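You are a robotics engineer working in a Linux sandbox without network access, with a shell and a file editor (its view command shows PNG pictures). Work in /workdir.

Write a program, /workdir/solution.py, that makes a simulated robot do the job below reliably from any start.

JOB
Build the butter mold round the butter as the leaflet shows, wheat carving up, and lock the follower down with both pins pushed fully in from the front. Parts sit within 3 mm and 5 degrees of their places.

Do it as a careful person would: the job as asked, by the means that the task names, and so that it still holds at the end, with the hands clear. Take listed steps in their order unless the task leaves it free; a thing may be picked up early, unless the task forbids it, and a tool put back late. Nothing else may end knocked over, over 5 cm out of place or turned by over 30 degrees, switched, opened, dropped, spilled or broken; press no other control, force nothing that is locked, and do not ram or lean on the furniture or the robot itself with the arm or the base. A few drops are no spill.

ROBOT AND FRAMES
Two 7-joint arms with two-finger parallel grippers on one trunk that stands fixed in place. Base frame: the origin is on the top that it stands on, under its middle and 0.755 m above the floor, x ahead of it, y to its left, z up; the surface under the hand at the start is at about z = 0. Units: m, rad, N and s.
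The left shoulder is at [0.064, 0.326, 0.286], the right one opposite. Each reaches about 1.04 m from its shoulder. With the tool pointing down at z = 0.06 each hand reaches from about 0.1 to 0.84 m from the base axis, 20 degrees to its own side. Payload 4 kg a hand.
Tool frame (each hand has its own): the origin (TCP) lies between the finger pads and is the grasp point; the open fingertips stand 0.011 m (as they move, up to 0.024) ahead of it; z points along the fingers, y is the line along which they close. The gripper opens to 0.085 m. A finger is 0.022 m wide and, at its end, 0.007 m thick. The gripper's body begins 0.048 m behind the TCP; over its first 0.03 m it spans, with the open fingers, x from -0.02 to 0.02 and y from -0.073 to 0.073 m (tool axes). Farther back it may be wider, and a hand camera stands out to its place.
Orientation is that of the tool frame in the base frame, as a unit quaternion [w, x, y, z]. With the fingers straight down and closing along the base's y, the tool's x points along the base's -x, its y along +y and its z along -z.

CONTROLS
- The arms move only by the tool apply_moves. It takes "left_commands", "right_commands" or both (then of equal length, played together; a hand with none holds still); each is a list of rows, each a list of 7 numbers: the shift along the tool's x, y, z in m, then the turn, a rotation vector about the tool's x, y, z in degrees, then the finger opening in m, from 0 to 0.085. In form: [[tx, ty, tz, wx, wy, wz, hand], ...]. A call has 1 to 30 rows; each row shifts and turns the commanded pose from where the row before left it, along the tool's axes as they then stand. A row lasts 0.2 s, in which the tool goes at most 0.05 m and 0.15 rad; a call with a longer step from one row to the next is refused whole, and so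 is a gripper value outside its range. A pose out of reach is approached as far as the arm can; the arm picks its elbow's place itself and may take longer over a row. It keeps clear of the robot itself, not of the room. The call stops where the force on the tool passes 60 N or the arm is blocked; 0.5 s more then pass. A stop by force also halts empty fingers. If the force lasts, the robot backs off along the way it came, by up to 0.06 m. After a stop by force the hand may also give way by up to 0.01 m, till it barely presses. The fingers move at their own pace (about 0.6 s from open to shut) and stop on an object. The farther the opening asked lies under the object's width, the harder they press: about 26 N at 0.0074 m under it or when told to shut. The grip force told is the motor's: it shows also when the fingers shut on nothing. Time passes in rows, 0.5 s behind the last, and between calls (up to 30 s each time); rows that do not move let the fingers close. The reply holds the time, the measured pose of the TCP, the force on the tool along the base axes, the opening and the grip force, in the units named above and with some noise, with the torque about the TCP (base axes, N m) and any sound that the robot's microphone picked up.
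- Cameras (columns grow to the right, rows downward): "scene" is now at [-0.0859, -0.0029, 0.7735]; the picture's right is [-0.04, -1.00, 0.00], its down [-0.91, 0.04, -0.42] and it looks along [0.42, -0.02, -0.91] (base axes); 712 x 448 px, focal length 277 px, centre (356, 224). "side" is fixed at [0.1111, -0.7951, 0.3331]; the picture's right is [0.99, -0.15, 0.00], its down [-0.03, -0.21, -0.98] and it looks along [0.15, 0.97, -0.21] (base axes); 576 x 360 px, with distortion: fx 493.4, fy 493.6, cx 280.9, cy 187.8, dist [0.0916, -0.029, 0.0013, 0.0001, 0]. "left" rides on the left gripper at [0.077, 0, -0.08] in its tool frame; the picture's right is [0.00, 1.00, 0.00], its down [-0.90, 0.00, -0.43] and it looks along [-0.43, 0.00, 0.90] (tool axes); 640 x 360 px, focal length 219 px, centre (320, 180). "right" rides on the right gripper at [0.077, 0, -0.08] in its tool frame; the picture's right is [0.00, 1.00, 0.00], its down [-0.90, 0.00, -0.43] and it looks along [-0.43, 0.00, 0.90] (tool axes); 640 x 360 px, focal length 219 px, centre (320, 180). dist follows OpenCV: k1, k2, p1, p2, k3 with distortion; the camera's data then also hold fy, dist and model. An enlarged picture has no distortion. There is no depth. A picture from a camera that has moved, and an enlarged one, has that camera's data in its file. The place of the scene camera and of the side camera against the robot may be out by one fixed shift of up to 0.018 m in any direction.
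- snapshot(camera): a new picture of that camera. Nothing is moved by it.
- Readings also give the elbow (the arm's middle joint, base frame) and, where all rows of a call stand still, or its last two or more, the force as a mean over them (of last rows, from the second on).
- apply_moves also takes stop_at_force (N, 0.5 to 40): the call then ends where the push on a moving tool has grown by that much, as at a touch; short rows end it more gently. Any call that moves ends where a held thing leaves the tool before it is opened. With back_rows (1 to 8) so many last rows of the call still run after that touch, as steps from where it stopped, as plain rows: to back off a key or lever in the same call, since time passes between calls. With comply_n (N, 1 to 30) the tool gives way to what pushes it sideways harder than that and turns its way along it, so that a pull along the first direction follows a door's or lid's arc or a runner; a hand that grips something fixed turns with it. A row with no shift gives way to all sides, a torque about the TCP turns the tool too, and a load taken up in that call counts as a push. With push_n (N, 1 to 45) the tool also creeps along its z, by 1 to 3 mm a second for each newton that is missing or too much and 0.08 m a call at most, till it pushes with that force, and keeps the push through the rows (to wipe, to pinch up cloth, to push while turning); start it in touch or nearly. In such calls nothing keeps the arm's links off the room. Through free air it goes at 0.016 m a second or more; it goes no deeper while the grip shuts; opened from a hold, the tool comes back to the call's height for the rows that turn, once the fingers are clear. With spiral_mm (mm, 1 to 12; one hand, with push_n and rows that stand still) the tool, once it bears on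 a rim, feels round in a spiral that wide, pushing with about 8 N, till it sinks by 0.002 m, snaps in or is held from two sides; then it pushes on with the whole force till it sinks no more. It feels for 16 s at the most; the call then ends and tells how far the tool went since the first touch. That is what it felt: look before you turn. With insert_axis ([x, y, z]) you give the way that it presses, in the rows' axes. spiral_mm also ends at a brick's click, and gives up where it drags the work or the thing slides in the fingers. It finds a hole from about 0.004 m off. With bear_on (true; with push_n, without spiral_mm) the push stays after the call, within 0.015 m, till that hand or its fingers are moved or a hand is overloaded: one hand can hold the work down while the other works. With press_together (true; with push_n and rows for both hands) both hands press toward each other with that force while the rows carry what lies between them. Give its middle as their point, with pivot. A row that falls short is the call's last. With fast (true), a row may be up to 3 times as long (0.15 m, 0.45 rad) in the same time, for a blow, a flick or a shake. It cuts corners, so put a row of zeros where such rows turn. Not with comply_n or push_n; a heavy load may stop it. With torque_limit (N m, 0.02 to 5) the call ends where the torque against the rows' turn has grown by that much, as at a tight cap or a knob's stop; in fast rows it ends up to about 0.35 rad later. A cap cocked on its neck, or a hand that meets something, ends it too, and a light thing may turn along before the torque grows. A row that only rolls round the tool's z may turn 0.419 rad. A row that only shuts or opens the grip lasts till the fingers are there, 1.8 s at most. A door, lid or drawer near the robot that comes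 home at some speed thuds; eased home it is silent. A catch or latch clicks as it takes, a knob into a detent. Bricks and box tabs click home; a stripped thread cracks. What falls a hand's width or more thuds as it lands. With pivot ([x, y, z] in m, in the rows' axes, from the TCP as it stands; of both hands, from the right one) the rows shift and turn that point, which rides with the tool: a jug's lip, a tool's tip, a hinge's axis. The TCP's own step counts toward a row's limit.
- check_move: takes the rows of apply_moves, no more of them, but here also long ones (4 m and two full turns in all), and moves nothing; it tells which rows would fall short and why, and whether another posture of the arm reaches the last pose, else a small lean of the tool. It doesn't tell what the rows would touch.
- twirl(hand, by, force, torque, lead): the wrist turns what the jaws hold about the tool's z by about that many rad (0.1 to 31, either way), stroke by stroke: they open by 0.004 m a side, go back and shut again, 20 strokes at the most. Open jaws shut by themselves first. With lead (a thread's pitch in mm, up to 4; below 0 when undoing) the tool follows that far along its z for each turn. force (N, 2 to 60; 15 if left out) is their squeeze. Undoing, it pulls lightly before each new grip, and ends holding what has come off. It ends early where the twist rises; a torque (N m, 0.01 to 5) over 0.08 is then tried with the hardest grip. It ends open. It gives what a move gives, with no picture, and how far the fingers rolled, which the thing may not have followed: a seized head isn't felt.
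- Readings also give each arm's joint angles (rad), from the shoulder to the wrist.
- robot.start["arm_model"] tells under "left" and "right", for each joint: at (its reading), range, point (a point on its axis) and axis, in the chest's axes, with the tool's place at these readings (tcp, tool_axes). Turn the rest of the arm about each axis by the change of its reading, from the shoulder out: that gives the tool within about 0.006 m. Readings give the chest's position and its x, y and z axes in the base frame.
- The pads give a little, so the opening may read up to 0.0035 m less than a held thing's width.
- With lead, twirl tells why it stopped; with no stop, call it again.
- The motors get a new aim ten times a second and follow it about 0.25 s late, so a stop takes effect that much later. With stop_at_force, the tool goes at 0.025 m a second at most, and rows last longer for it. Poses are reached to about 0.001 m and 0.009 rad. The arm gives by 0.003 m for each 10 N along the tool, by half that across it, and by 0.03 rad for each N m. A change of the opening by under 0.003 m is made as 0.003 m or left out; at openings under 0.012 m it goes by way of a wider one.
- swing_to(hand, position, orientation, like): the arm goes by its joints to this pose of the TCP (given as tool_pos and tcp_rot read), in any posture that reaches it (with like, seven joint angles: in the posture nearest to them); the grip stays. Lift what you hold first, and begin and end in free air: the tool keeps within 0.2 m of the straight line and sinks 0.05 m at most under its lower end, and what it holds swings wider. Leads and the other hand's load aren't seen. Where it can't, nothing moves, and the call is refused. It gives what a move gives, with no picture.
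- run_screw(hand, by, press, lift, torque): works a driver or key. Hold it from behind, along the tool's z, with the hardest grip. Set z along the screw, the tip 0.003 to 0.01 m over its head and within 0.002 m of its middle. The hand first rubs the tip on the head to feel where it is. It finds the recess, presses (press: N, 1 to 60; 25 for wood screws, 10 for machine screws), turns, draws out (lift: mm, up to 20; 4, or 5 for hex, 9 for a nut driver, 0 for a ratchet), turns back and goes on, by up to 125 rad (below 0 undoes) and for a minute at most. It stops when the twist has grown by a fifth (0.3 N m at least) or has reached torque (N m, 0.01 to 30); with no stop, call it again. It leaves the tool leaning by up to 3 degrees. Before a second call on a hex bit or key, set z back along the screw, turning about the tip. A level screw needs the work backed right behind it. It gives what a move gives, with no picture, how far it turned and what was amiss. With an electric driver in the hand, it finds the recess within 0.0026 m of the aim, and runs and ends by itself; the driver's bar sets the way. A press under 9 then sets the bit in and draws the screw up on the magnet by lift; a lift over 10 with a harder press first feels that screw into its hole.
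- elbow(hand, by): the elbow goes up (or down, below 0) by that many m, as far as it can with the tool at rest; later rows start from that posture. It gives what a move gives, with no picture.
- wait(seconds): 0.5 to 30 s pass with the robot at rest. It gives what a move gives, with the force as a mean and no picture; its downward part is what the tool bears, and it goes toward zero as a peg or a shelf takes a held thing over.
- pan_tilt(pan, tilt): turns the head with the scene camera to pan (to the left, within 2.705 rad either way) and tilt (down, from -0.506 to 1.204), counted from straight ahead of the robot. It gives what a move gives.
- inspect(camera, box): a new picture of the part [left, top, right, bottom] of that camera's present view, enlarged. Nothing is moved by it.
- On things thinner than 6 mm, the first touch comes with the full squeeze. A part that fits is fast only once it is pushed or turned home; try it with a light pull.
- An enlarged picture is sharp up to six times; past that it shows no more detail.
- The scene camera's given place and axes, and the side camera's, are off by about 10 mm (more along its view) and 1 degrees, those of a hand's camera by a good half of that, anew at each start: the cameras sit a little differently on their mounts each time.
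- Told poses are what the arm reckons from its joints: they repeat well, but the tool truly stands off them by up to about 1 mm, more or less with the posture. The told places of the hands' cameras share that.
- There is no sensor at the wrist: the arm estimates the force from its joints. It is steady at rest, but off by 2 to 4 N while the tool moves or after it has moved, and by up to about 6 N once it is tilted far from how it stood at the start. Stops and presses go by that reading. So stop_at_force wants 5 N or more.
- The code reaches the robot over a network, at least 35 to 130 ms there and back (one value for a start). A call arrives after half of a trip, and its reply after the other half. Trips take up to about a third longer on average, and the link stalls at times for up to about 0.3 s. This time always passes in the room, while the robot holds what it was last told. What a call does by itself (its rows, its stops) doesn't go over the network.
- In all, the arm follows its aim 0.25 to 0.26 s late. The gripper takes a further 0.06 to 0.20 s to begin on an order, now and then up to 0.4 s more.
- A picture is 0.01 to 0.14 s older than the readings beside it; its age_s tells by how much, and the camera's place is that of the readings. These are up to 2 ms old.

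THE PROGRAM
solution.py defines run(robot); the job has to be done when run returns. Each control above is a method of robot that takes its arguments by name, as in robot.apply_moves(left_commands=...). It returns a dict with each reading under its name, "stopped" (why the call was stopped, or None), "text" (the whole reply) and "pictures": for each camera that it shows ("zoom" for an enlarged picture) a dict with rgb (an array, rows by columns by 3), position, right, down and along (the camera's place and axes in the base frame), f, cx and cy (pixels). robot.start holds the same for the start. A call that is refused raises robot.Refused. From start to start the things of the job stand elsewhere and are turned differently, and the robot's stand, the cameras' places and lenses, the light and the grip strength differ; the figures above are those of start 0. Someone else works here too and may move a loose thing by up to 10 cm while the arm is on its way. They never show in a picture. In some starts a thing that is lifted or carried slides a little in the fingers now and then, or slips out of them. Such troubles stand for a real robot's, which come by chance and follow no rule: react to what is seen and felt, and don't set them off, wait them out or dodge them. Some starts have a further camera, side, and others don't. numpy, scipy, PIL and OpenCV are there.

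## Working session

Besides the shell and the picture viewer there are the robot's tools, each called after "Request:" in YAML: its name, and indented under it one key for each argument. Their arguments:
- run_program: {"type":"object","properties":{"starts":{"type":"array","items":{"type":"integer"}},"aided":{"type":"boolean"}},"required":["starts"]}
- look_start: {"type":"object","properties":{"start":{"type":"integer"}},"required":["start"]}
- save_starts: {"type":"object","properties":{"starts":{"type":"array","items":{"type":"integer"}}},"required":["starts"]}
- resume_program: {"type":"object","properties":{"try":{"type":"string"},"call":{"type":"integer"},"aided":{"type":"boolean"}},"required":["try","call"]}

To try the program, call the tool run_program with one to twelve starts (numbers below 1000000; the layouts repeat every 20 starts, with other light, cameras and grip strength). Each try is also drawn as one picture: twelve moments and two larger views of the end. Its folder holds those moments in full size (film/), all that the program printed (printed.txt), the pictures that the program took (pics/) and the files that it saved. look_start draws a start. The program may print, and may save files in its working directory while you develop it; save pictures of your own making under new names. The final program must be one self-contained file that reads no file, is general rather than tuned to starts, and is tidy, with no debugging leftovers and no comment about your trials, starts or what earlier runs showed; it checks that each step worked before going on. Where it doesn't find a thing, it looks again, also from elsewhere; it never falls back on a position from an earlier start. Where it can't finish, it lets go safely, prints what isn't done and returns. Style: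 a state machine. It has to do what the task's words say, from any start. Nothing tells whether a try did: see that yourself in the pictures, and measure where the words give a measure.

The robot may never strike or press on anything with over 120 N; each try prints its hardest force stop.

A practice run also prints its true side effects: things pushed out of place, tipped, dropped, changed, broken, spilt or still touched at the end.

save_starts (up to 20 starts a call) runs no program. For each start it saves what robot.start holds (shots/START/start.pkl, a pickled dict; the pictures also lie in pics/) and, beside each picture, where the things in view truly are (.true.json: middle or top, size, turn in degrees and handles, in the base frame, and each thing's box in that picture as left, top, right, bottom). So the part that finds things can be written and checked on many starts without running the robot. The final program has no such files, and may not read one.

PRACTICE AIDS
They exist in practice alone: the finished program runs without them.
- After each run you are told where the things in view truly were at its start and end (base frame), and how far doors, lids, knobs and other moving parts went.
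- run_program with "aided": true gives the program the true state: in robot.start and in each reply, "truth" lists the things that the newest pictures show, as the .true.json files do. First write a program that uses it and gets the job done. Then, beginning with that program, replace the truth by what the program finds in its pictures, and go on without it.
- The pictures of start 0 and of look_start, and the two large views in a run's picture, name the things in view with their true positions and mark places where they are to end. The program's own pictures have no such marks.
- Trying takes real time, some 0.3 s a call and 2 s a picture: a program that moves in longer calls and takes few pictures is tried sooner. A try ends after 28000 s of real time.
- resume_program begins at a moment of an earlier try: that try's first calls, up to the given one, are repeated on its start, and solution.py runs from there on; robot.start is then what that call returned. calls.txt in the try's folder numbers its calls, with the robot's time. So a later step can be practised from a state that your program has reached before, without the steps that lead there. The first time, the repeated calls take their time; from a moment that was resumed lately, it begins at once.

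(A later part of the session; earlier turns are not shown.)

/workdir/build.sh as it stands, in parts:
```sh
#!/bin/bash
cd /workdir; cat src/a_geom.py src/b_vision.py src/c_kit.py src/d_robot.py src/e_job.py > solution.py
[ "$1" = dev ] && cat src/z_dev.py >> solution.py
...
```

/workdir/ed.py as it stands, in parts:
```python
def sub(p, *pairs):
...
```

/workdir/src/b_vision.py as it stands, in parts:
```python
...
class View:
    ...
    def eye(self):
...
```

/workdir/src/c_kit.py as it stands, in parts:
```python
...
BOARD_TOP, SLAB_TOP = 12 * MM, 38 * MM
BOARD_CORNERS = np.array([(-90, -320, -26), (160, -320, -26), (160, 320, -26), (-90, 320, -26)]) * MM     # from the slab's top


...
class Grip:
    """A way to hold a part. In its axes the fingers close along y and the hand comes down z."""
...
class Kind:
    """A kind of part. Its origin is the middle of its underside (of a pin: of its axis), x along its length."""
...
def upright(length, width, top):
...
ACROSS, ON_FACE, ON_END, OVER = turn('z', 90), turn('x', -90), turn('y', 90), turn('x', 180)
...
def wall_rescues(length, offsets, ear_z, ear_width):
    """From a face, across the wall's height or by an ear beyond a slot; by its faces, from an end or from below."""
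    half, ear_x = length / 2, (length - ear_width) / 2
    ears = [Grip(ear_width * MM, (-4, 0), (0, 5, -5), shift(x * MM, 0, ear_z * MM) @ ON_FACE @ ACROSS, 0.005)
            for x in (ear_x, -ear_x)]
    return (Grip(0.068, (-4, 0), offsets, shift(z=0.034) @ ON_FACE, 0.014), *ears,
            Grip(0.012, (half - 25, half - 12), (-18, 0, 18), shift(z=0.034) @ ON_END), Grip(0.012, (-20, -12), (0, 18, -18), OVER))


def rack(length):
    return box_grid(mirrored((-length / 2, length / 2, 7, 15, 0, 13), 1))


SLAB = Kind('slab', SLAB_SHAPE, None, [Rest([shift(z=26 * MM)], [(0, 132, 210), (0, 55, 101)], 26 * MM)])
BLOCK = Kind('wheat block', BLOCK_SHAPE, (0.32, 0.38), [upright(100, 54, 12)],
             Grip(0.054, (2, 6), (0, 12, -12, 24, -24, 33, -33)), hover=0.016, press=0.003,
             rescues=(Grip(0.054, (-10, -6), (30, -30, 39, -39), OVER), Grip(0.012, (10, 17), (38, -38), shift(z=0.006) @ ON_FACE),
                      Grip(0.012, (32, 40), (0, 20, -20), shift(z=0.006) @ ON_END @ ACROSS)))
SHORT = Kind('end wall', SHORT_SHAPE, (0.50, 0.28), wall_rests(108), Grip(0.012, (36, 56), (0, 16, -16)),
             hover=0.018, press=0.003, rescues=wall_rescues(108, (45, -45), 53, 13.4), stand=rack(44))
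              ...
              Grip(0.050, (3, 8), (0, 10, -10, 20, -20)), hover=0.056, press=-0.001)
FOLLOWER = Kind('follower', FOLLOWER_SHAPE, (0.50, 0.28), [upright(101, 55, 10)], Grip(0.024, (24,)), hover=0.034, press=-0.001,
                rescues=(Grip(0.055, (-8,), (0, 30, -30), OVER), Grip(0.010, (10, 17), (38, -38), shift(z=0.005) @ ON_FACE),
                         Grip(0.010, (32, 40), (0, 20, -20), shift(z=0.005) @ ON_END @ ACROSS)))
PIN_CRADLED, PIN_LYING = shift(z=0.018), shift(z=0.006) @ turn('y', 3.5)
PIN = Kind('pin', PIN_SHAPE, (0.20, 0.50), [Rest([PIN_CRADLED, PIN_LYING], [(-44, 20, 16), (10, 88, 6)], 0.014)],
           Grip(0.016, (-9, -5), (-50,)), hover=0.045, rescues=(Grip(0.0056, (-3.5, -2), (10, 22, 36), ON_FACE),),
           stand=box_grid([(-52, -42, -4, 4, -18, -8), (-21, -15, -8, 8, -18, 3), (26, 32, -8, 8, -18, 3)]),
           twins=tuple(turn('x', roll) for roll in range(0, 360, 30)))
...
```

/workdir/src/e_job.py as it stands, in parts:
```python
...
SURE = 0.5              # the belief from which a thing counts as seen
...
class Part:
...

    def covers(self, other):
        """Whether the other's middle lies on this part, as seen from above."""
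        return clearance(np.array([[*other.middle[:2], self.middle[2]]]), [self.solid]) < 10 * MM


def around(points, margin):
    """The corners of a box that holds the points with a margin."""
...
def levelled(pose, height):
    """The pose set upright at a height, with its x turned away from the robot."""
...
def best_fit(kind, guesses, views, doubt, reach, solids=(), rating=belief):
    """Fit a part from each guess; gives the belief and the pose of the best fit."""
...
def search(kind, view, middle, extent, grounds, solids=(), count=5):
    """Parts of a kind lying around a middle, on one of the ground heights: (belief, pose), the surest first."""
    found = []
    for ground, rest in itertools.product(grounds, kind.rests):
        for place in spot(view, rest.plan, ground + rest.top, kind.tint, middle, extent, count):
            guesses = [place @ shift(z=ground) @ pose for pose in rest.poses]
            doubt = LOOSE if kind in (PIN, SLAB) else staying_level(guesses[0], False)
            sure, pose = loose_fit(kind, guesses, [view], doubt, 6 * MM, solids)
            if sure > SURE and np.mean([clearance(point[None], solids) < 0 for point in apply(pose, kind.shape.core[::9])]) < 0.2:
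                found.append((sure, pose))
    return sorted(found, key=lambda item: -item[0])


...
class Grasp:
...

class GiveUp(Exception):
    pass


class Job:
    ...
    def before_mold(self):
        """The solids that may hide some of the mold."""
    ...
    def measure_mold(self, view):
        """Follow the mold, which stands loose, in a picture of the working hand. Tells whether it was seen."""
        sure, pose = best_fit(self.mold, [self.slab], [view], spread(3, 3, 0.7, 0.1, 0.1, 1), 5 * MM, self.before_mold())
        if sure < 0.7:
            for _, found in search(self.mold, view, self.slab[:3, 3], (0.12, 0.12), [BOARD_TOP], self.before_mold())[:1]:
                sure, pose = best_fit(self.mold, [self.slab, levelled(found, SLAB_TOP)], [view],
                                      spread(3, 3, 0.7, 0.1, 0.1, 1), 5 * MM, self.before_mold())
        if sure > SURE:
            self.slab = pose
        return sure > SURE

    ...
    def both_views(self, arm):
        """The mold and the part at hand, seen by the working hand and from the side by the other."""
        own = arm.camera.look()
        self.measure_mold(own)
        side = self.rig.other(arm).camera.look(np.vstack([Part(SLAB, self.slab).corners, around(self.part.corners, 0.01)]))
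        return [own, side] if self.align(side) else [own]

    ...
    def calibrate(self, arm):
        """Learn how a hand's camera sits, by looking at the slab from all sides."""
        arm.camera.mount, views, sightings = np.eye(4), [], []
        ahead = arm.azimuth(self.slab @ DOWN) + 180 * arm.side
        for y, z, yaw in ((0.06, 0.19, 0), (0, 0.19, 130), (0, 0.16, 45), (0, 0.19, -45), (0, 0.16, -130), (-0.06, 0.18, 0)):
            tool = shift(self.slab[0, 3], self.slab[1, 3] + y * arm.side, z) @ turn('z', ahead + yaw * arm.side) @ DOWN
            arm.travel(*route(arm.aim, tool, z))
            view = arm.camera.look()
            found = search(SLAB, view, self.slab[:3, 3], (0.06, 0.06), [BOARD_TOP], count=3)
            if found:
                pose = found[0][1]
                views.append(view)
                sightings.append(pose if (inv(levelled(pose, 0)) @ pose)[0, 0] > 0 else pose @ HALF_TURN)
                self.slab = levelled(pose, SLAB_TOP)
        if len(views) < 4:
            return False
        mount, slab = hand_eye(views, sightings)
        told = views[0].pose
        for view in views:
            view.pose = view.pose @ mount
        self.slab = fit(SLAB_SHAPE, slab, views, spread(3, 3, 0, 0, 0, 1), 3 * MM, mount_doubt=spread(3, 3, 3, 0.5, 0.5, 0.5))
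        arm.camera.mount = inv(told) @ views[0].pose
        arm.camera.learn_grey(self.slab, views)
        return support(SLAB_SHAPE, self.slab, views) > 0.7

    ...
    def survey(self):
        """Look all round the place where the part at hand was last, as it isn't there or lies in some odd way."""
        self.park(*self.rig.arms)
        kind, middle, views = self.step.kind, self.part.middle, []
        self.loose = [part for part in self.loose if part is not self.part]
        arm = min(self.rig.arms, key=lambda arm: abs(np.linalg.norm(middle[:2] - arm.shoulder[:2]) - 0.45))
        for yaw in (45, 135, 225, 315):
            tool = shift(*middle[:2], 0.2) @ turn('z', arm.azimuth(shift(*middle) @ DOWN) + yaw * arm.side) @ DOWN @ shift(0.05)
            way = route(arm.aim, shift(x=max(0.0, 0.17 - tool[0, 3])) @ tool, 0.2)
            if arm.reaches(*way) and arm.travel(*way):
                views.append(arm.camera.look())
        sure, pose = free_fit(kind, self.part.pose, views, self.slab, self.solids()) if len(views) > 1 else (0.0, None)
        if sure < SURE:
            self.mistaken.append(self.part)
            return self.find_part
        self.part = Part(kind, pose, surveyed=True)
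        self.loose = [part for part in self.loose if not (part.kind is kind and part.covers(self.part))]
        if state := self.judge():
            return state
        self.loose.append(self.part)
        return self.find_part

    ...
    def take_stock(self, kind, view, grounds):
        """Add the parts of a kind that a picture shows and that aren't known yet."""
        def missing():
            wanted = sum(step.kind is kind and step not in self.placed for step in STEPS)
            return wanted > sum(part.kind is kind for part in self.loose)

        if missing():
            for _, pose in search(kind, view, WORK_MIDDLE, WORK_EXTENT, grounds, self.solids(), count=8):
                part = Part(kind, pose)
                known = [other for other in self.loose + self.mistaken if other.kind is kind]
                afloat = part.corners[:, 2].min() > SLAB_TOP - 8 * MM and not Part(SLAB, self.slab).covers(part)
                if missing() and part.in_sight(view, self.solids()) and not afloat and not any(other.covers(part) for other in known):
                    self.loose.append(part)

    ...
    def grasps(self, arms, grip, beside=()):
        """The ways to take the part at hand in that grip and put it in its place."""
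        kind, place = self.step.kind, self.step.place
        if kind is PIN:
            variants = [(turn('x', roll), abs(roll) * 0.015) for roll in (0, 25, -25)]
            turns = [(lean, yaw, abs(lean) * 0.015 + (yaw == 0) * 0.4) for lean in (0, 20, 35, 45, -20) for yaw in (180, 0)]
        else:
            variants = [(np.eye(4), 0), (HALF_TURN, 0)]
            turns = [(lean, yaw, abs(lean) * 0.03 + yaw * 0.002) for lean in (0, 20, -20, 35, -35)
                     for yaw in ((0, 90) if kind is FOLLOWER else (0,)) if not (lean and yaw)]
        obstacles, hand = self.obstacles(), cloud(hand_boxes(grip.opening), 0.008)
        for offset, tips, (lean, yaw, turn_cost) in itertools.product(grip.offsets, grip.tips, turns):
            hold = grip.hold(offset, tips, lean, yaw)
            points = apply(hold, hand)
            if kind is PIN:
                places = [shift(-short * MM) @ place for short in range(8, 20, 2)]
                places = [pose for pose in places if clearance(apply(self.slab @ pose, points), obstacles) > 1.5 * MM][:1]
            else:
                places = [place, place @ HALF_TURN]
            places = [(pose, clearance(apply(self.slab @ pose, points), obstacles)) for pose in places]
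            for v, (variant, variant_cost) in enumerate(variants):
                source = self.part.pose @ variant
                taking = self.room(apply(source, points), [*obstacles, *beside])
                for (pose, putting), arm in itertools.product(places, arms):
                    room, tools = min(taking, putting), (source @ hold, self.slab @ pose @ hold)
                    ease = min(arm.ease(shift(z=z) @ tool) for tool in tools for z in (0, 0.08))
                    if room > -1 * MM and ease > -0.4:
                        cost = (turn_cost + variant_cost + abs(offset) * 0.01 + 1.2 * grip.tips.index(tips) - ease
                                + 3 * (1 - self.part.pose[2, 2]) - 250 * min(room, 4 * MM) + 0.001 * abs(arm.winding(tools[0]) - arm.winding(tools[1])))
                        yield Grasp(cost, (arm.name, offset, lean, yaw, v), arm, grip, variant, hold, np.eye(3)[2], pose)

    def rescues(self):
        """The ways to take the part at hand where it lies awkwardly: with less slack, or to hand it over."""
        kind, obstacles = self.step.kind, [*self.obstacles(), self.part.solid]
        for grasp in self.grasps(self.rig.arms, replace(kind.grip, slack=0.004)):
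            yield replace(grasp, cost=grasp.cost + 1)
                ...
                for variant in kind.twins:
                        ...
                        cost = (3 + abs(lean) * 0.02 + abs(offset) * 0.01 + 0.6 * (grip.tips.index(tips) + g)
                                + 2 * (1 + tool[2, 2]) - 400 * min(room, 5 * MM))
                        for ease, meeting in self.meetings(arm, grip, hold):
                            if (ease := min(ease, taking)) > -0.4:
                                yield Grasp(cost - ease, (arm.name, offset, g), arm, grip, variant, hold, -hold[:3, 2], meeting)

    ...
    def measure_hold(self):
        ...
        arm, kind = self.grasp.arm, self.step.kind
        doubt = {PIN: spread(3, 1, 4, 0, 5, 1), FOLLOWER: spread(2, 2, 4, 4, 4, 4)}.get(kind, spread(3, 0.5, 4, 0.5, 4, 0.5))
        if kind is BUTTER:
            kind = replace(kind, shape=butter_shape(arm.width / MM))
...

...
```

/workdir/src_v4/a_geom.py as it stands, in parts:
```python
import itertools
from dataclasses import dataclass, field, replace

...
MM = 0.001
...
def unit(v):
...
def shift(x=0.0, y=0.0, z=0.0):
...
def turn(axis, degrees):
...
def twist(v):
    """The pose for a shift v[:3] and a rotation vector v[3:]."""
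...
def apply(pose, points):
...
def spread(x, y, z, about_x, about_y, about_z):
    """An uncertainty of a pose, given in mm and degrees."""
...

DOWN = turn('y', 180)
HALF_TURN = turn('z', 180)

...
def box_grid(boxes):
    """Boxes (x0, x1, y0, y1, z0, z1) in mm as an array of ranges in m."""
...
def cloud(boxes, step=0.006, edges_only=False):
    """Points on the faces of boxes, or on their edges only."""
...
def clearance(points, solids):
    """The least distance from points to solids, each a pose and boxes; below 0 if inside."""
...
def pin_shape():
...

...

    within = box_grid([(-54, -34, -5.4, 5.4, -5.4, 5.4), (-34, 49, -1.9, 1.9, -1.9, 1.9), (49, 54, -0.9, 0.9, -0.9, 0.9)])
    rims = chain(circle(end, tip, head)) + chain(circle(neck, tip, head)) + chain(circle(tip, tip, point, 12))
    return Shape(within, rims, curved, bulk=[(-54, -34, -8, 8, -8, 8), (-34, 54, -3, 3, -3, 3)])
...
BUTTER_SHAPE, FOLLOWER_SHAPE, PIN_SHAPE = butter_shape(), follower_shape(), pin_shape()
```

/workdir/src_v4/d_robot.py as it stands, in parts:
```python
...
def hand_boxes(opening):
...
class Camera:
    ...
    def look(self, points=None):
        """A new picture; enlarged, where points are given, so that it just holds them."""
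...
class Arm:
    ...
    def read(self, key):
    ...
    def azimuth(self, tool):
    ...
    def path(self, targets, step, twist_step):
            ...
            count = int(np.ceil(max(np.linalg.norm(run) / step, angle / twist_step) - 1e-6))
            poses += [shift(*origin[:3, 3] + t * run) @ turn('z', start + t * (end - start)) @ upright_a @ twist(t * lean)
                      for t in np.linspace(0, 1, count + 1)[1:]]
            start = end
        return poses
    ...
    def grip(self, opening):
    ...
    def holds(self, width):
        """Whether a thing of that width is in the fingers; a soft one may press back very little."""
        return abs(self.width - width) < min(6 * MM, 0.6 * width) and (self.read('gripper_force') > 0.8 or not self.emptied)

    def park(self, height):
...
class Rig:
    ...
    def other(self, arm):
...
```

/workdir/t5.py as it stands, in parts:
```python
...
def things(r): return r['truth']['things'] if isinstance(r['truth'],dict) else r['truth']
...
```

```bash
cd /workdir && cat > e2.py <<'E'
from ed import sub
sub('a_geom.py',
('import itertools\n','''"""Builds the butter mold round the butter, and locks the follower down with the two pins.

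Each part is a small model of boxes and edges that is fitted to the cameras' pictures. `Job` is the state
machine. After learning how the cameras sit, it goes through the leaflet's steps, each by the states

    find_part -> plan_grasp -> approach -> take -> carry -> insert -> let_go -> check (-> push_pin)

A part that was moved or has slipped out is looked for from all sides (survey), and is passed from hand to
hand if it lies the wrong way up (hand_over).
"""

import itertools
'''),
('''    within = box_grid([(-54, -34, -5.4, 5.4, -5.4, 5.4), (-34, 49, -1.9, 1.9, -1.9, 1.9), (49, 54, -0.9, 0.9, -0.9, 0.9)])
''','''    within = box_grid([(x0, x1, -r, r, -r, r) for x0, x1, r in ((-54, -34, 5.4), (-34, 49, 1.9), (49, 54, 0.9))])
'''))
sub('c_kit.py',
('''BOARD_CORNERS = np.array([(-90, -320, -26), (160, -320, -26), (160, 320, -26), (-90, 320, -26)]) * MM     # from the slab's top
''','''BOARD_CORNERS = np.array([(-90, -320, -26), (160, -320, -26), (160, 320, -26), (-90, 320, -26)]) * MM   # from the slab
'''),
('''            Grip(0.012, (half - 25, half - 12), (-18, 0, 18), shift(z=0.034) @ ON_END), Grip(0.012, (-20, -12), (0, 18, -18), OVER))
''','''            Grip(0.012, (half - 25, half - 12), (-18, 0, 18), shift(z=0.034) @ ON_END),
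            Grip(0.012, (-20, -12), (0, 18, -18), OVER))


def plate_rescues(thickness):
    """By the faces of a plate that stands on a long edge or on an end."""
    middle = shift(z=thickness / 2)
    return (Grip(thickness, (10, 17), (38, -38), middle @ ON_FACE),
            Grip(thickness, (32, 40), (0, 20, -20), middle @ ON_END @ ACROSS))
'''),
('''             rescues=(Grip(0.054, (-10, -6), (30, -30, 39, -39), OVER), Grip(0.012, (10, 17), (38, -38), shift(z=0.006) @ ON_FACE),
                      Grip(0.012, (32, 40), (0, 20, -20), shift(z=0.006) @ ON_END @ ACROSS)))
''','''             rescues=(Grip(0.054, (-10, -6), (30, -30, 39, -39), OVER), *plate_rescues(0.012)))
'''),
('''FOLLOWER = Kind('follower', FOLLOWER_SHAPE, (0.50, 0.28), [upright(101, 55, 10)], Grip(0.024, (24,)), hover=0.034, press=-0.001,
                rescues=(Grip(0.055, (-8,), (0, 30, -30), OVER), Grip(0.010, (10, 17), (38, -38), shift(z=0.005) @ ON_FACE),
                         Grip(0.010, (32, 40), (0, 20, -20), shift(z=0.005) @ ON_END @ ACROSS)))
''','''FOLLOWER = Kind('follower', FOLLOWER_SHAPE, (0.50, 0.28), [upright(101, 55, 10)], Grip(0.024, (24,)),
                hover=0.034, press=-0.001, rescues=(Grip(0.055, (-8,), (0, 30, -30), OVER), *plate_rescues(0.010)))
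'''))
sub('d_robot.py',
('''            poses += [shift(*origin[:3, 3] + t * run) @ turn('z', start + t * (end - start)) @ upright_a @ twist(t * lean)
                      for t in np.linspace(0, 1, count + 1)[1:]]
''','''            for t in np.linspace(0, 1, count + 1)[1:]:
                yaw = start + t * (end - start)
                poses.append(shift(*origin[:3, 3] + t * run) @ turn('z', yaw) @ upright_a @ twist(t * lean))
'''),
('''        return abs(self.width - width) < min(6 * MM, 0.6 * width) and (self.read('gripper_force') > 0.8 or not self.emptied)
''','''        pressing = self.read('gripper_force') > 0.8 or not self.emptied
        return pressing and abs(self.width - width) < min(6 * MM, 0.6 * width)
'''))
sub('e_job.py',
('''            if sure > SURE and np.mean([clearance(point[None], solids) < 0 for point in apply(pose, kind.shape.core[::9])]) < 0.2:
                found.append((sure, pose))
''','''            if sure > SURE and not Part(kind, pose).sunk_in(solids):
                found.append((sure, pose))
'''),
('''    def covers(self, other):
''','''    def sunk_in(self, solids):
        """Whether much of the part would lie within other things."""
        points = apply(self.pose, self.kind.shape.core[::9])
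        return np.mean([clearance(point[None], solids) < 0 for point in points]) >= 0.2

    def covers(self, other):
'''),
('''        sure, pose = best_fit(self.mold, [self.slab], [view], spread(3, 3, 0.7, 0.1, 0.1, 1), 5 * MM, self.before_mold())
        if sure < 0.7:
            for _, found in search(self.mold, view, self.slab[:3, 3], (0.12, 0.12), [BOARD_TOP], self.before_mold())[:1]:
                sure, pose = best_fit(self.mold, [self.slab, levelled(found, SLAB_TOP)], [view],
                                      spread(3, 3, 0.7, 0.1, 0.1, 1), 5 * MM, self.before_mold())
''','''        doubt, solids = spread(3, 3, 0.7, 0.1, 0.1, 1), self.before_mold()
        sure, pose = best_fit(self.mold, [self.slab], [view], doubt, 5 * MM, solids)
        if sure < 0.7:
            for _, found in search(self.mold, view, self.slab[:3, 3], (0.12, 0.12), [BOARD_TOP], solids)[:1]:
                sure, pose = best_fit(self.mold, [self.slab, levelled(found, SLAB_TOP)], [view], doubt, 5 * MM, solids)
'''),
('''        side = self.rig.other(arm).camera.look(np.vstack([Part(SLAB, self.slab).corners, around(self.part.corners, 0.01)]))
''','''        corners = np.vstack([Part(SLAB, self.slab).corners, around(self.part.corners, 0.01)])
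        side = self.rig.other(arm).camera.look(corners)
'''),
('''        ahead = arm.azimuth(self.slab @ DOWN) + 180 * arm.side
        for y, z, yaw in ((0.06, 0.19, 0), (0, 0.19, 130), (0, 0.16, 45), (0, 0.19, -45), (0, 0.16, -130), (-0.06, 0.18, 0)):
''','''        ahead = arm.azimuth(self.slab @ DOWN) + 180 * arm.side
        for y, z, yaw in ((0.06, 0.19, 0), (0, 0.19, 130), (0, 0.16, 45),
                          (0, 0.19, -45), (0, 0.16, -130), (-0.06, 0.18, 0)):
'''),
('''spread(3, 3, 0, 0, 0, 1), 3 * MM, mount_doubt=spread(3, 3, 3, 0.5, 0.5, 0.5))''','''spread(3, 3, 0, 0, 0, 1), 3 * MM,
                        mount_doubt=spread(3, 3, 3, 0.5, 0.5, 0.5))'''),
('''        for yaw in (45, 135, 225, 315):
            tool = shift(*middle[:2], 0.2) @ turn('z', arm.azimuth(shift(*middle) @ DOWN) + yaw * arm.side) @ DOWN @ shift(0.05)
''','''        ahead = arm.azimuth(shift(*middle) @ DOWN)
        for yaw in (45, 135, 225, 315):
            tool = shift(*middle[:2], 0.2) @ turn('z', ahead + yaw * arm.side) @ DOWN @ shift(0.05)
'''),
('''                known = [other for other in self.loose + self.mistaken if other.kind is kind]
''','''                known = any(other.kind is kind and other.covers(part) for other in self.loose + self.mistaken)
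'''),
("and not afloat and not any(other.covers(part) for other in known):","and not afloat and not known:"),
('''        kind, place = self.step.kind, self.step.place
        if kind is PIN:
            variants = [(turn('x', roll), abs(roll) * 0.015) for roll in (0, 25, -25)]
            turns = [(lean, yaw, abs(lean) * 0.015 + (yaw == 0) * 0.4) for lean in (0, 20, 35, 45, -20) for yaw in (180, 0)]
        else:
            variants = [(np.eye(4), 0), (HALF_TURN, 0)]
            turns = [(lean, yaw, abs(lean) * 0.03 + yaw * 0.002) for lean in (0, 20, -20, 35, -35)
                     for yaw in ((0, 90) if kind is FOLLOWER else (0,)) if not (lean and yaw)]
        obstacles, hand = self.obstacles(), cloud(hand_boxes(grip.opening), 0.008)
        for offset, tips, (lean, yaw, turn_cost) in itertools.product(grip.offsets, grip.tips, turns):
            hold = grip.hold(offset, tips, lean, yaw)
            points = apply(hold, hand)
            if kind is PIN:
                places = [shift(-short * MM) @ place for short in range(8, 20, 2)]
                places = [pose for pose in places if clearance(apply(self.slab @ pose, points), obstacles) > 1.5 * MM][:1]
            else:
                places = [place, place @ HALF_TURN]
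            places = [(pose, clearance(apply(self.slab @ pose, points), obstacles)) for pose in places]
            for v, (variant, variant_cost) in enumerate(variants):
                source = self.part.pose @ variant
                taking = self.room(apply(source, points), [*obstacles, *beside])
                for (pose, putting), arm in itertools.product(places, arms):
                    room, tools = min(taking, putting), (source @ hold, self.slab @ pose @ hold)
                    ease = min(arm.ease(shift(z=z) @ tool) for tool in tools for z in (0, 0.08))
                    if room > -1 * MM and ease > -0.4:
                        cost = (turn_cost + variant_cost + abs(offset) * 0.01 + 1.2 * grip.tips.index(tips) - ease
                                + 3 * (1 - self.part.pose[2, 2]) - 250 * min(room, 4 * MM) + 0.001 * abs(arm.winding(tools[0]) - arm.winding(tools[1])))
                        yield Grasp(cost, (arm.name, offset, lean, yaw, v), arm, grip, variant, hold, np.eye(3)[2], pose)
''','''        variants, turns = choices(self.step.kind)
        obstacles, hand = self.obstacles(), cloud(hand_boxes(grip.opening), 0.008)
        for offset, tips, (lean, yaw, turn_cost) in itertools.product(grip.offsets, grip.tips, turns):
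            hold = grip.hold(offset, tips, lean, yaw)
            hold_cost = turn_cost + abs(offset) * 0.01 + 1.2 * grip.tips.index(tips) + 3 * (1 - self.part.pose[2, 2])
            points = apply(hold, hand)
            places = self.places(points, obstacles)
            for v, (variant, variant_cost) in enumerate(variants):
                source = self.part.pose @ variant
                taking = self.room(apply(source, points), [*obstacles, *beside])
                for (place, putting), arm in itertools.product(places, arms):
                    room, tools = min(taking, putting), (source @ hold, self.slab @ place @ hold)
                    ease = min(arm.ease(shift(z=z) @ tool) for tool in tools for z in (0, 0.08))
                    if room > -1 * MM and ease > -0.4:
                        winding = abs(arm.winding(tools[0]) - arm.winding(tools[1]))
                        cost = hold_cost + variant_cost + 0.001 * winding - ease - 250 * min(room, 4 * MM)
                        yield Grasp(cost, (arm.name, offset, lean, yaw, v), arm, grip, variant, hold, UP, place)

    def places(self, points, obstacles):
        """Where the part may be let go, each with the room for the hand's points; a pin as far in as they allow."""
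        def rooms(places):
            return [(place, clearance(apply(self.slab @ place, points), obstacles)) for place in places]

        if self.step.kind is not PIN:
            return rooms([self.step.place, self.step.place @ HALF_TURN])
        short_of_home = rooms(shift(-out * MM) @ self.step.place for out in range(8, 20, 2))
        return [(place, room) for place, room in short_of_home if room > 1.5 * MM][:1]
'''),
('''class GiveUp(Exception):
''','''def choices(kind):
    """The turns under which a part may be taken, and the hand's leans and yaws on it; each with its cost."""
    if kind is PIN:
        return ([(turn('x', roll), abs(roll) * 0.015) for roll in (0, 25, -25)],
                [(lean, yaw, abs(lean) * 0.015 + (yaw == 0) * 0.4) for lean in (0, 20, 35, 45, -20) for yaw in (180, 0)])
    turns = [(lean, 0, abs(lean) * 0.03) for lean in (0, 20, -20, 35, -35)]
    return [(np.eye(4), 0), (HALF_TURN, 0)], turns + [(0, 90, 0.18)] * (kind is FOLLOWER)


class GiveUp(Exception):
'''),
('''                                + 2 * (1 + tool[2, 2]) - 400 * min(room, 5 * MM))
''','''                                + 2 * (1 + tool[2, 2]) - 400 * min(room, 5 * MM))
                        name = arm.name, offset, g
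'''),
("yield Grasp(cost - ease, (arm.name, offset, g), arm,","yield Grasp(cost - ease, name, arm,"),
('''        doubt = {PIN: spread(3, 1, 4, 0, 5, 1), FOLLOWER: spread(2, 2, 4, 4, 4, 4)}.get(kind, spread(3, 0.5, 4, 0.5, 4, 0.5))
''','''        round_holds = {PIN: spread(3, 1, 4, 0, 5, 1), FOLLOWER: spread(2, 2, 4, 4, 4, 4)}
        doubt = round_holds.get(kind, spread(3, 0.5, 4, 0.5, 4, 0.5))
'''),
)
sub('a_geom.py',("DOWN = turn('y', 180)\n","UP = np.array([0.0, 0.0, 1.0])\nDOWN = turn('y', 180)\n"))
E
python3 e2.py; ./build.sh dev; for f in src/[a-e]*.py; do awk -v f=$f 'length>120{print f":"NR": "length": "$0}' $f; done;  python3 t20.py 043_start16 172 043_start16 57; grep -n "\[0, 0, 1\]" src/[a-e]*.py
```

```text
1838 solution.py
src/e_job.py:175: 121:                 [(lean, yaw, abs(lean) * 0.015 + (yaw == 0) * 0.4) for lean in (0, 20, 35, 45, -20) for yaw in (180, 0)])
184 1 [(-0.1, ('right', 20, 0, 0, 1)), (-0.1, ('left', -20, 0, 0, 0)), (0.0, ('right', 10, 0, 0, 1)), (0.0, ('left', -10, 0, 0, 0)), (0.1, ('left', 0, 0, 0, 0))]
src/d_robot.py:90:        right = unit(np.cross([0, 0, 1], along))
src/e_job.py:82:    tipping = np.cross(axis * np.sign(axis[2]), [0, 0, 1])
src/e_job.py:493:        across, up = unit(side - [0, 0, 1]), unit(side + [0, 0, 1] + 1e-3 * grip.axes[:3, 0])
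```

```bash
cd /workdir && cat > e3.py <<'E'
from ed import sub
sub('d_robot.py',("np.cross([0, 0, 1], along)","np.cross(UP, along)"))
sub('e_job.py',("np.sign(axis[2]), [0, 0, 1])","np.sign(axis[2]), UP)"),("unit(side - [0, 0, 1]), unit(side + [0, 0, 1] +","unit(side - UP), unit(side + UP +"),
('''        return ([(turn('x', roll), abs(roll) * 0.015) for roll in (0, 25, -25)],
                [(lean, yaw, abs(lean) * 0.015 + (yaw == 0) * 0.4) for lean in (0, 20, 35, 45, -20) for yaw in (180, 0)])
''','''        turns = [(lean, yaw, abs(lean) * 0.015 + (yaw == 0) * 0.4) for lean in (0, 20, 35, 45, -20) for yaw in (180, 0)]
        return [(turn('x', roll), abs(roll) * 0.015) for roll in (0, 25, -25)], turns
'''))
E
python3 e3.py; ./build.sh dev; for f in src/[a-e]*.py; do awk -v f=$f 'length>120{print f":"NR": "length": "$0}' $f; done
```

```text
1838 solution.py
```

Request:
run_program:
  starts: [102,125,143,164,186,213]
  aided: true

```text
start 102: the program ran to its end; ended at 599 s after 349 calls; force stops 0; side effects: none; picture: runs/044_start102/film.png
truly, at the start (base frame, m): carved wheat block middle [0.199, 0.252, 0.018], turned -86.0 degrees; short end wall middle [0.305, 0.265, 0.046], turned 0.0 degrees; long side wall middle [0.28, -0.235, 0.046], turned -90.0 degrees; locking pin middle [0.186, -0.19, 0.03], turned -90.0 degrees; short end wall middle [0.305, 0.2, 0.046], turned 0.0 degrees; long side wall middle [0.345, -0.235, 0.046], turned -90.0 degrees; locking pin middle [0.186, -0.265, 0.03], turned -90.0 degrees; worked butter middle [0.355, -0.021, 0.023], turned -96.0 degrees; follower middle [0.25, 0.135, 0.039], turned 0.0 degrees; dinner candle middle [0.629, 0.39, 0.238], turned 93.0 degrees; leaflet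 middle [0.615, 0.05, 0.133], turned -90.0 degrees; butter making board middle [0.25, -0.02, 0.017], turned -90.0 degrees; soapstone slab middle [0.215, -0.02, 0.028], turned -90.0 degrees; candlestick middle [0.629, 0.388, 0.07], turned -91.0 degrees; dinner candle middle [0.624, 0.541, 0.238], turned 85.0 degrees
truly, at the end (base frame, m): carved wheat block middle [0.215, -0.02, 0.044], turned -90.0 degrees; short end wall middle [0.216, 0.037, 0.064], turned 0.0 degrees; long side wall middle [0.249, -0.02, 0.064], turned -90.0 degrees; locking pin middle [0.209, 0.01, 0.086], turned -90.0 degrees; short end wall middle [0.216, -0.077, 0.064], turned 0.0 degrees; long side wall middle [0.181, -0.02, 0.064], turned -90.0 degrees; locking pin middle [0.209, -0.051, 0.086], turned -90.0 degrees; worked butter middle [0.215, -0.02, 0.061], turned -90.0 degrees; follower middle [0.216, -0.02, 0.099], turned 90.0 degrees; dinner candle middle [0.624, 0.541, 0.238], turned 85.0 degrees; dinner candle middle [0.629, 0.39, 0.238], turned 93.0 degrees; salt shaker middle [0.596, -0.65, 0.06], turned -86.0 degrees; serving turntable middle [0.613, -0.541, 0.022], turned to -0.0 degrees (shut 0.0, open 360.0)
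truly, parts that move: serving turntable turns from 0 (shut) to 360 (open) degrees: -0 at the start, -0 to -0 on the way, -0 at the end
The mold is built and both pins are in.
{'find_part': 9, 'approach': 9, 'carry': 9, 'dropped': 0, 'put_back': 0, 'push_pin': 2, 'hand_over': 0, 'survey': 0} 592

start 125: the program ran to its end; ended at 2710 s after 759 calls; force stops 0; side effects: none; picture: runs/044_start125/film.png
truly, at the start (base frame, m): carved wheat block middle [0.181, 0.259, 0.018], turned 55.0 degrees; short end wall middle [0.305, 0.265, 0.046], turned 0.0 degrees; long side wall middle [0.28, -0.235, 0.046], turned -90.0 degrees; locking pin middle [0.186, -0.19, 0.03], turned -90.0 degrees; short end wall middle [0.305, 0.2, 0.046], turned 0.0 degrees; long side wall middle [0.345, -0.235, 0.046], turned -90.0 degrees; locking pin middle [0.186, -0.265, 0.03], turned -90.0 degrees; worked butter middle [0.338, 0.045, 0.023], turned -90.0 degrees; follower middle [0.25, 0.135, 0.039], turned 0.0 degrees; dinner candle middle [0.6, 0.354, 0.238], turned 88.0 degrees; dinner candle middle [0.617, 0.529, 0.238], turned 122.0 degrees; candlestick middle [0.6, 0.353, 0.07], turned -96.0 degrees; leaflet middle [0.615, 0.05, 0.133], turned -90.0 degrees; butter making board middle [0.25, -0.02, 0.017], turned -90.0 degrees; soapstone slab middle [0.215, -0.02, 0.028], turned -90.0 degrees; candlestick middle [0.618, 0.528, 0.07], turned -62.0 degrees
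truly, at the end (base frame, m): carved wheat block middle [0.215, -0.02, 0.044], turned 90.0 degrees; short end wall middle [0.215, 0.037, 0.064], turned 0.0 degrees; long side wall middle [0.249, -0.02, 0.064], turned -90.0 degrees; locking pin middle [0.194, 0.01, 0.086], turned -89.0 degrees; short end wall middle [0.215, -0.077, 0.064], turned 0.0 degrees; long side wall middle [0.181, -0.02, 0.064], turned 90.0 degrees; locking pin middle [0.153, -0.047, 0.062], turned -113.0 degrees; worked butter middle [0.215, -0.02, 0.061], turned -90.0 degrees; follower middle [0.214, -0.02, 0.099], turned 90.0 degrees; dinner candle middle [0.6, 0.354, 0.238], turned 88.0 degrees; dinner candle middle [0.617, 0.529, 0.238], turned 122.0 degrees; candlestick middle [0.6, 0.353, 0.07], turned -96.0 degrees; salt shaker middle [0.55, -0.702, 0.06], turned -100.0 degrees; candlestick middle [0.618, 0.528, 0.07], turned -62.0 degrees; serving turntable middle [0.593, -0.601, 0.022], turned to -0.0 degrees (shut 0.0, open 360.0)
truly, parts that move: serving turntable turns from 0 (shut) to 360 (open) degrees: -0 at the start, -0 to -0 on the way, -0 at the end
the front wall slipped out of the fingers; looking for it
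Stopped: the right pin could not be found or put in. Not done: the right pin
{'find_part': 21, 'approach': 11, 'carry': 11, 'dropped': 1, 'put_back': 0, 'push_pin': 1, 'hand_over': 1, 'survey': 12} 3107

start 143: the program ran to its end; ended at 558 s after 323 calls; force stops 0; side effects: none; picture: runs/044_start143/film.png
truly, at the start (base frame, m): carved wheat block middle [0.222, 0.257, 0.018], turned 60.0 degrees; short end wall middle [0.355, 0.265, 0.046], turned 0.0 degrees; long side wall middle [0.33, -0.235, 0.046], turned -90.0 degrees; locking pin middle [0.236, -0.19, 0.03], turned -90.0 degrees; short end wall middle [0.355, 0.2, 0.046], turned 0.0 degrees; long side wall middle [0.395, -0.235, 0.046], turned -90.0 degrees; locking pin middle [0.236, -0.265, 0.03], turned -90.0 degrees; worked butter middle [0.39, 0.029, 0.023], turned -105.0 degrees; follower middle [0.3, 0.135, 0.039], turned 0.0 degrees; dinner candle middle [0.683, 0.396, 0.238], turned 68.0 degrees; butter making board middle [0.3, -0.02, 0.017], turned -90.0 degrees; soapstone slab middle [0.265, -0.02, 0.028], turned -90.0 degrees; dinner candle middle [0.644, 0.537, 0.238], turned 95.0 degrees; leaflet middle [0.665, 0.05, 0.133], turned -90.0 degrees; candlestick middle [0.683, 0.394, 0.07], turned -116.0 degrees; candlestick middle [0.644, 0.536, 0.07], turned -89.0 degrees
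truly, at the end (base frame, m): carved wheat block middle [0.265, -0.02, 0.044], turned 90.0 degrees; short end wall middle [0.266, 0.037, 0.064], turned 0.0 degrees; long side wall middle [0.299, -0.02, 0.064], turned -90.0 degrees; locking pin middle [0.259, 0.011, 0.086], turned -90.0 degrees; short end wall middle [0.266, -0.077, 0.064], turned 0.0 degrees; long side wall middle [0.231, -0.02, 0.064], turned -90.0 degrees; locking pin middle [0.259, -0.051, 0.086], turned -90.0 degrees; worked butter middle [0.264, -0.021, 0.061], turned -90.0 degrees; follower middle [0.265, -0.02, 0.099], turned 90.0 degrees; dinner candle middle [0.644, 0.537, 0.238], turned 95.0 degrees; dinner candle middle [0.683, 0.396, 0.238], turned 68.0 degrees; salt shaker middle [0.577, -0.637, 0.06], turned -116.0 degrees
truly, parts that move: serving turntable turns from 0 (shut) to 360 (open) degrees: -0 at the start, -0 to -0 on the way, -0 at the end
The mold is built and both pins are in.
{'find_part': 9, 'approach': 9, 'carry': 9, 'dropped': 0, 'put_back': 0, 'push_pin': 2, 'hand_over': 0, 'survey': 0} 540

start 164: the program ran to its end; ended at 556 s after 340 calls; force stops 0; side effects: none; picture: runs/044_start164/film.png
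truly, at the start (base frame, m): carved wheat block middle [0.196, 0.317, 0.018], turned 178.0 degrees; short end wall middle [0.355, 0.315, 0.046], turned 0.0 degrees; long side wall middle [0.33, -0.185, 0.046], turned -90.0 degrees; locking pin middle [0.236, -0.14, 0.03], turned -90.0 degrees; short end wall middle [0.355, 0.25, 0.046], turned 0.0 degrees; long side wall middle [0.395, -0.185, 0.046], turned -90.0 degrees; locking pin middle [0.236, -0.215, 0.03], turned -90.0 degrees; worked butter middle [0.388, 0.095, 0.023], turned -90.0 degrees; follower middle [0.3, 0.185, 0.039], turned 0.0 degrees; soapstone slab middle [0.265, 0.03, 0.028], turned -90.0 degrees; dinner candle middle [0.693, 0.418, 0.238], turned 109.0 degrees; butter making board middle [0.3, 0.03, 0.017], turned -90.0 degrees; dinner candle middle [0.628, 0.573, 0.238], turned 119.0 degrees; leaflet middle [0.665, 0.1, 0.133], turned -90.0 degrees; candlestick middle [0.693, 0.417, 0.07], turned -75.0 degrees
truly, at the end (base frame, m): carved wheat block middle [0.265, 0.03, 0.044], turned -90.0 degrees; short end wall middle [0.266, 0.087, 0.064], turned 0.0 degrees; long side wall middle [0.299, 0.03, 0.064], turned -90.0 degrees; locking pin middle [0.259, 0.06, 0.086], turned -90.0 degrees; short end wall middle [0.266, -0.027, 0.064], turned 0.0 degrees; long side wall middle [0.231, 0.03, 0.064], turned -90.0 degrees; locking pin middle [0.259, -0.002, 0.086], turned -90.0 degrees; worked butter middle [0.265, 0.029, 0.061], turned -90.0 degrees; follower middle [0.266, 0.031, 0.099], turned -90.0 degrees; dinner candle middle [0.628, 0.573, 0.238], turned 119.0 degrees; dinner candle middle [0.693, 0.418, 0.238], turned 109.0 degrees
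truly, parts that move: serving turntable turns from 0 (shut) to 360 (open) degrees: -0 at the start, -0 to -0 on the way, -0 at the end
The mold is built and both pins are in.
{'find_part': 9, 'approach': 9, 'carry': 9, 'dropped': 0, 'put_back': 0, 'push_pin': 2, 'hand_over': 0, 'survey': 0} 544

start 186: the program ran to its end; ended at 640 s after 390 calls; force stops 0; side effects: none; picture: runs/044_start186/film.png
truly, at the start (base frame, m): carved wheat block middle [0.176, 0.225, 0.018], turned -109.0 degrees; short end wall middle [0.355, 0.315, 0.046], turned 0.0 degrees; long side wall middle [0.33, -0.185, 0.046], turned -90.0 degrees; locking pin middle [0.236, -0.14, 0.03], turned -90.0 degrees; short end wall middle [0.355, 0.25, 0.046], turned 0.0 degrees; long side wall middle [0.395, -0.185, 0.046], turned -90.0 degrees; locking pin middle [0.236, -0.215, 0.03], turned -90.0 degrees; worked butter middle [0.388, 0.095, 0.023], turned -90.0 degrees; follower middle [0.3, 0.185, 0.039], turned 0.0 degrees; dinner candle middle [0.685, 0.464, 0.238], turned 92.0 degrees; leaflet middle [0.665, 0.1, 0.133], turned -90.0 degrees; soapstone slab middle [0.265, 0.03, 0.028], turned -90.0 degrees; butter making board middle [0.3, 0.03, 0.017], turned -90.0 degrees; dinner candle middle [0.705, 0.587, 0.238], turned 92.0 degrees; candlestick middle [0.685, 0.462, 0.07], turned -92.0 degrees
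truly, at the end (base frame, m): carved wheat block middle [0.265, 0.029, 0.044], turned -90.0 degrees; short end wall middle [0.266, 0.087, 0.064], turned 0.0 degrees; long side wall middle [0.299, 0.029, 0.064], turned -90.0 degrees; locking pin middle [0.259, 0.061, 0.086], turned -90.0 degrees; short end wall middle [0.266, -0.027, 0.064], turned 0.0 degrees; long side wall middle [0.231, 0.029, 0.064], turned -90.0 degrees; locking pin middle [0.259, -0.001, 0.086], turned -90.0 degrees; worked butter middle [0.266, 0.03, 0.061], turned -90.0 degrees; follower middle [0.266, 0.03, 0.099], turned -90.0 degrees; dinner candle middle [0.685, 0.464, 0.238], turned 92.0 degrees; dinner candle middle [0.705, 0.587, 0.238], turned 92.0 degrees
truly, parts that move: serving turntable turns from 0 (shut) to 360 (open) degrees: -0 at the start, -0 to -0 on the way, -0 at the end
The mold is built and both pins are in.
{'find_part': 10, 'approach': 10, 'carry': 9, 'dropped': 0, 'put_back': 0, 'push_pin': 2, 'hand_over': 0, 'survey': 1} 622

start 213: the program ran to its end; ended at 602 s after 370 calls; force stops 0; side effects: none; picture: runs/044_start213/film.png
truly, at the start (base frame, m): carved wheat block middle [0.205, 0.154, 0.018], turned 159.0 degrees; short end wall middle [0.355, 0.165, 0.046], turned 0.0 degrees; long side wall middle [0.33, -0.335, 0.046], turned -90.0 degrees; locking pin middle [0.236, -0.29, 0.03], turned -90.0 degrees; short end wall middle [0.355, 0.1, 0.046], turned 0.0 degrees; long side wall middle [0.395, -0.335, 0.046], turned -90.0 degrees; locking pin middle [0.236, -0.365, 0.03], turned -90.0 degrees; worked butter middle [0.387, -0.119, 0.023], turned 75.0 degrees; follower middle [0.3, 0.035, 0.039], turned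 0.0 degrees; dinner candle middle [0.655, 0.255, 0.238], turned 105.0 degrees; leaflet middle [0.665, -0.05, 0.133], turned -90.0 degrees; butter making board middle [0.3, -0.12, 0.017], turned -90.0 degrees; soapstone slab middle [0.265, -0.12, 0.028], turned -90.0 degrees
truly, at the end (base frame, m): carved wheat block middle [0.265, -0.12, 0.044], turned 90.0 degrees; short end wall middle [0.266, -0.063, 0.064], turned 0.0 degrees; long side wall middle [0.299, -0.12, 0.064], turned -90.0 degrees; locking pin middle [0.259, -0.088, 0.086], turned -90.0 degrees; short end wall middle [0.266, -0.177, 0.064], turned 0.0 degrees; long side wall middle [0.231, -0.12, 0.064], turned -90.0 degrees; locking pin middle [0.259, -0.151, 0.086], turned -90.0 degrees; worked butter middle [0.265, -0.121, 0.061], turned 90.0 degrees; follower middle [0.266, -0.121, 0.099], turned -90.0 degrees; dinner candle middle [0.651, 0.431, 0.238], turned 104.0 degrees; dinner candle middle [0.655, 0.255, 0.238], turned 105.0 degrees
truly, parts that move: serving turntable turns from 0 (shut) to 360 (open) degrees: -0 at the start, -0 to -0 on the way, -0 at the end
The mold is built and both pins are in.
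{'find_part': 9, 'approach': 11, 'carry': 9, 'dropped': 0, 'put_back': 0, 'push_pin': 2, 'hand_over': 0, 'survey': 0} 563
```

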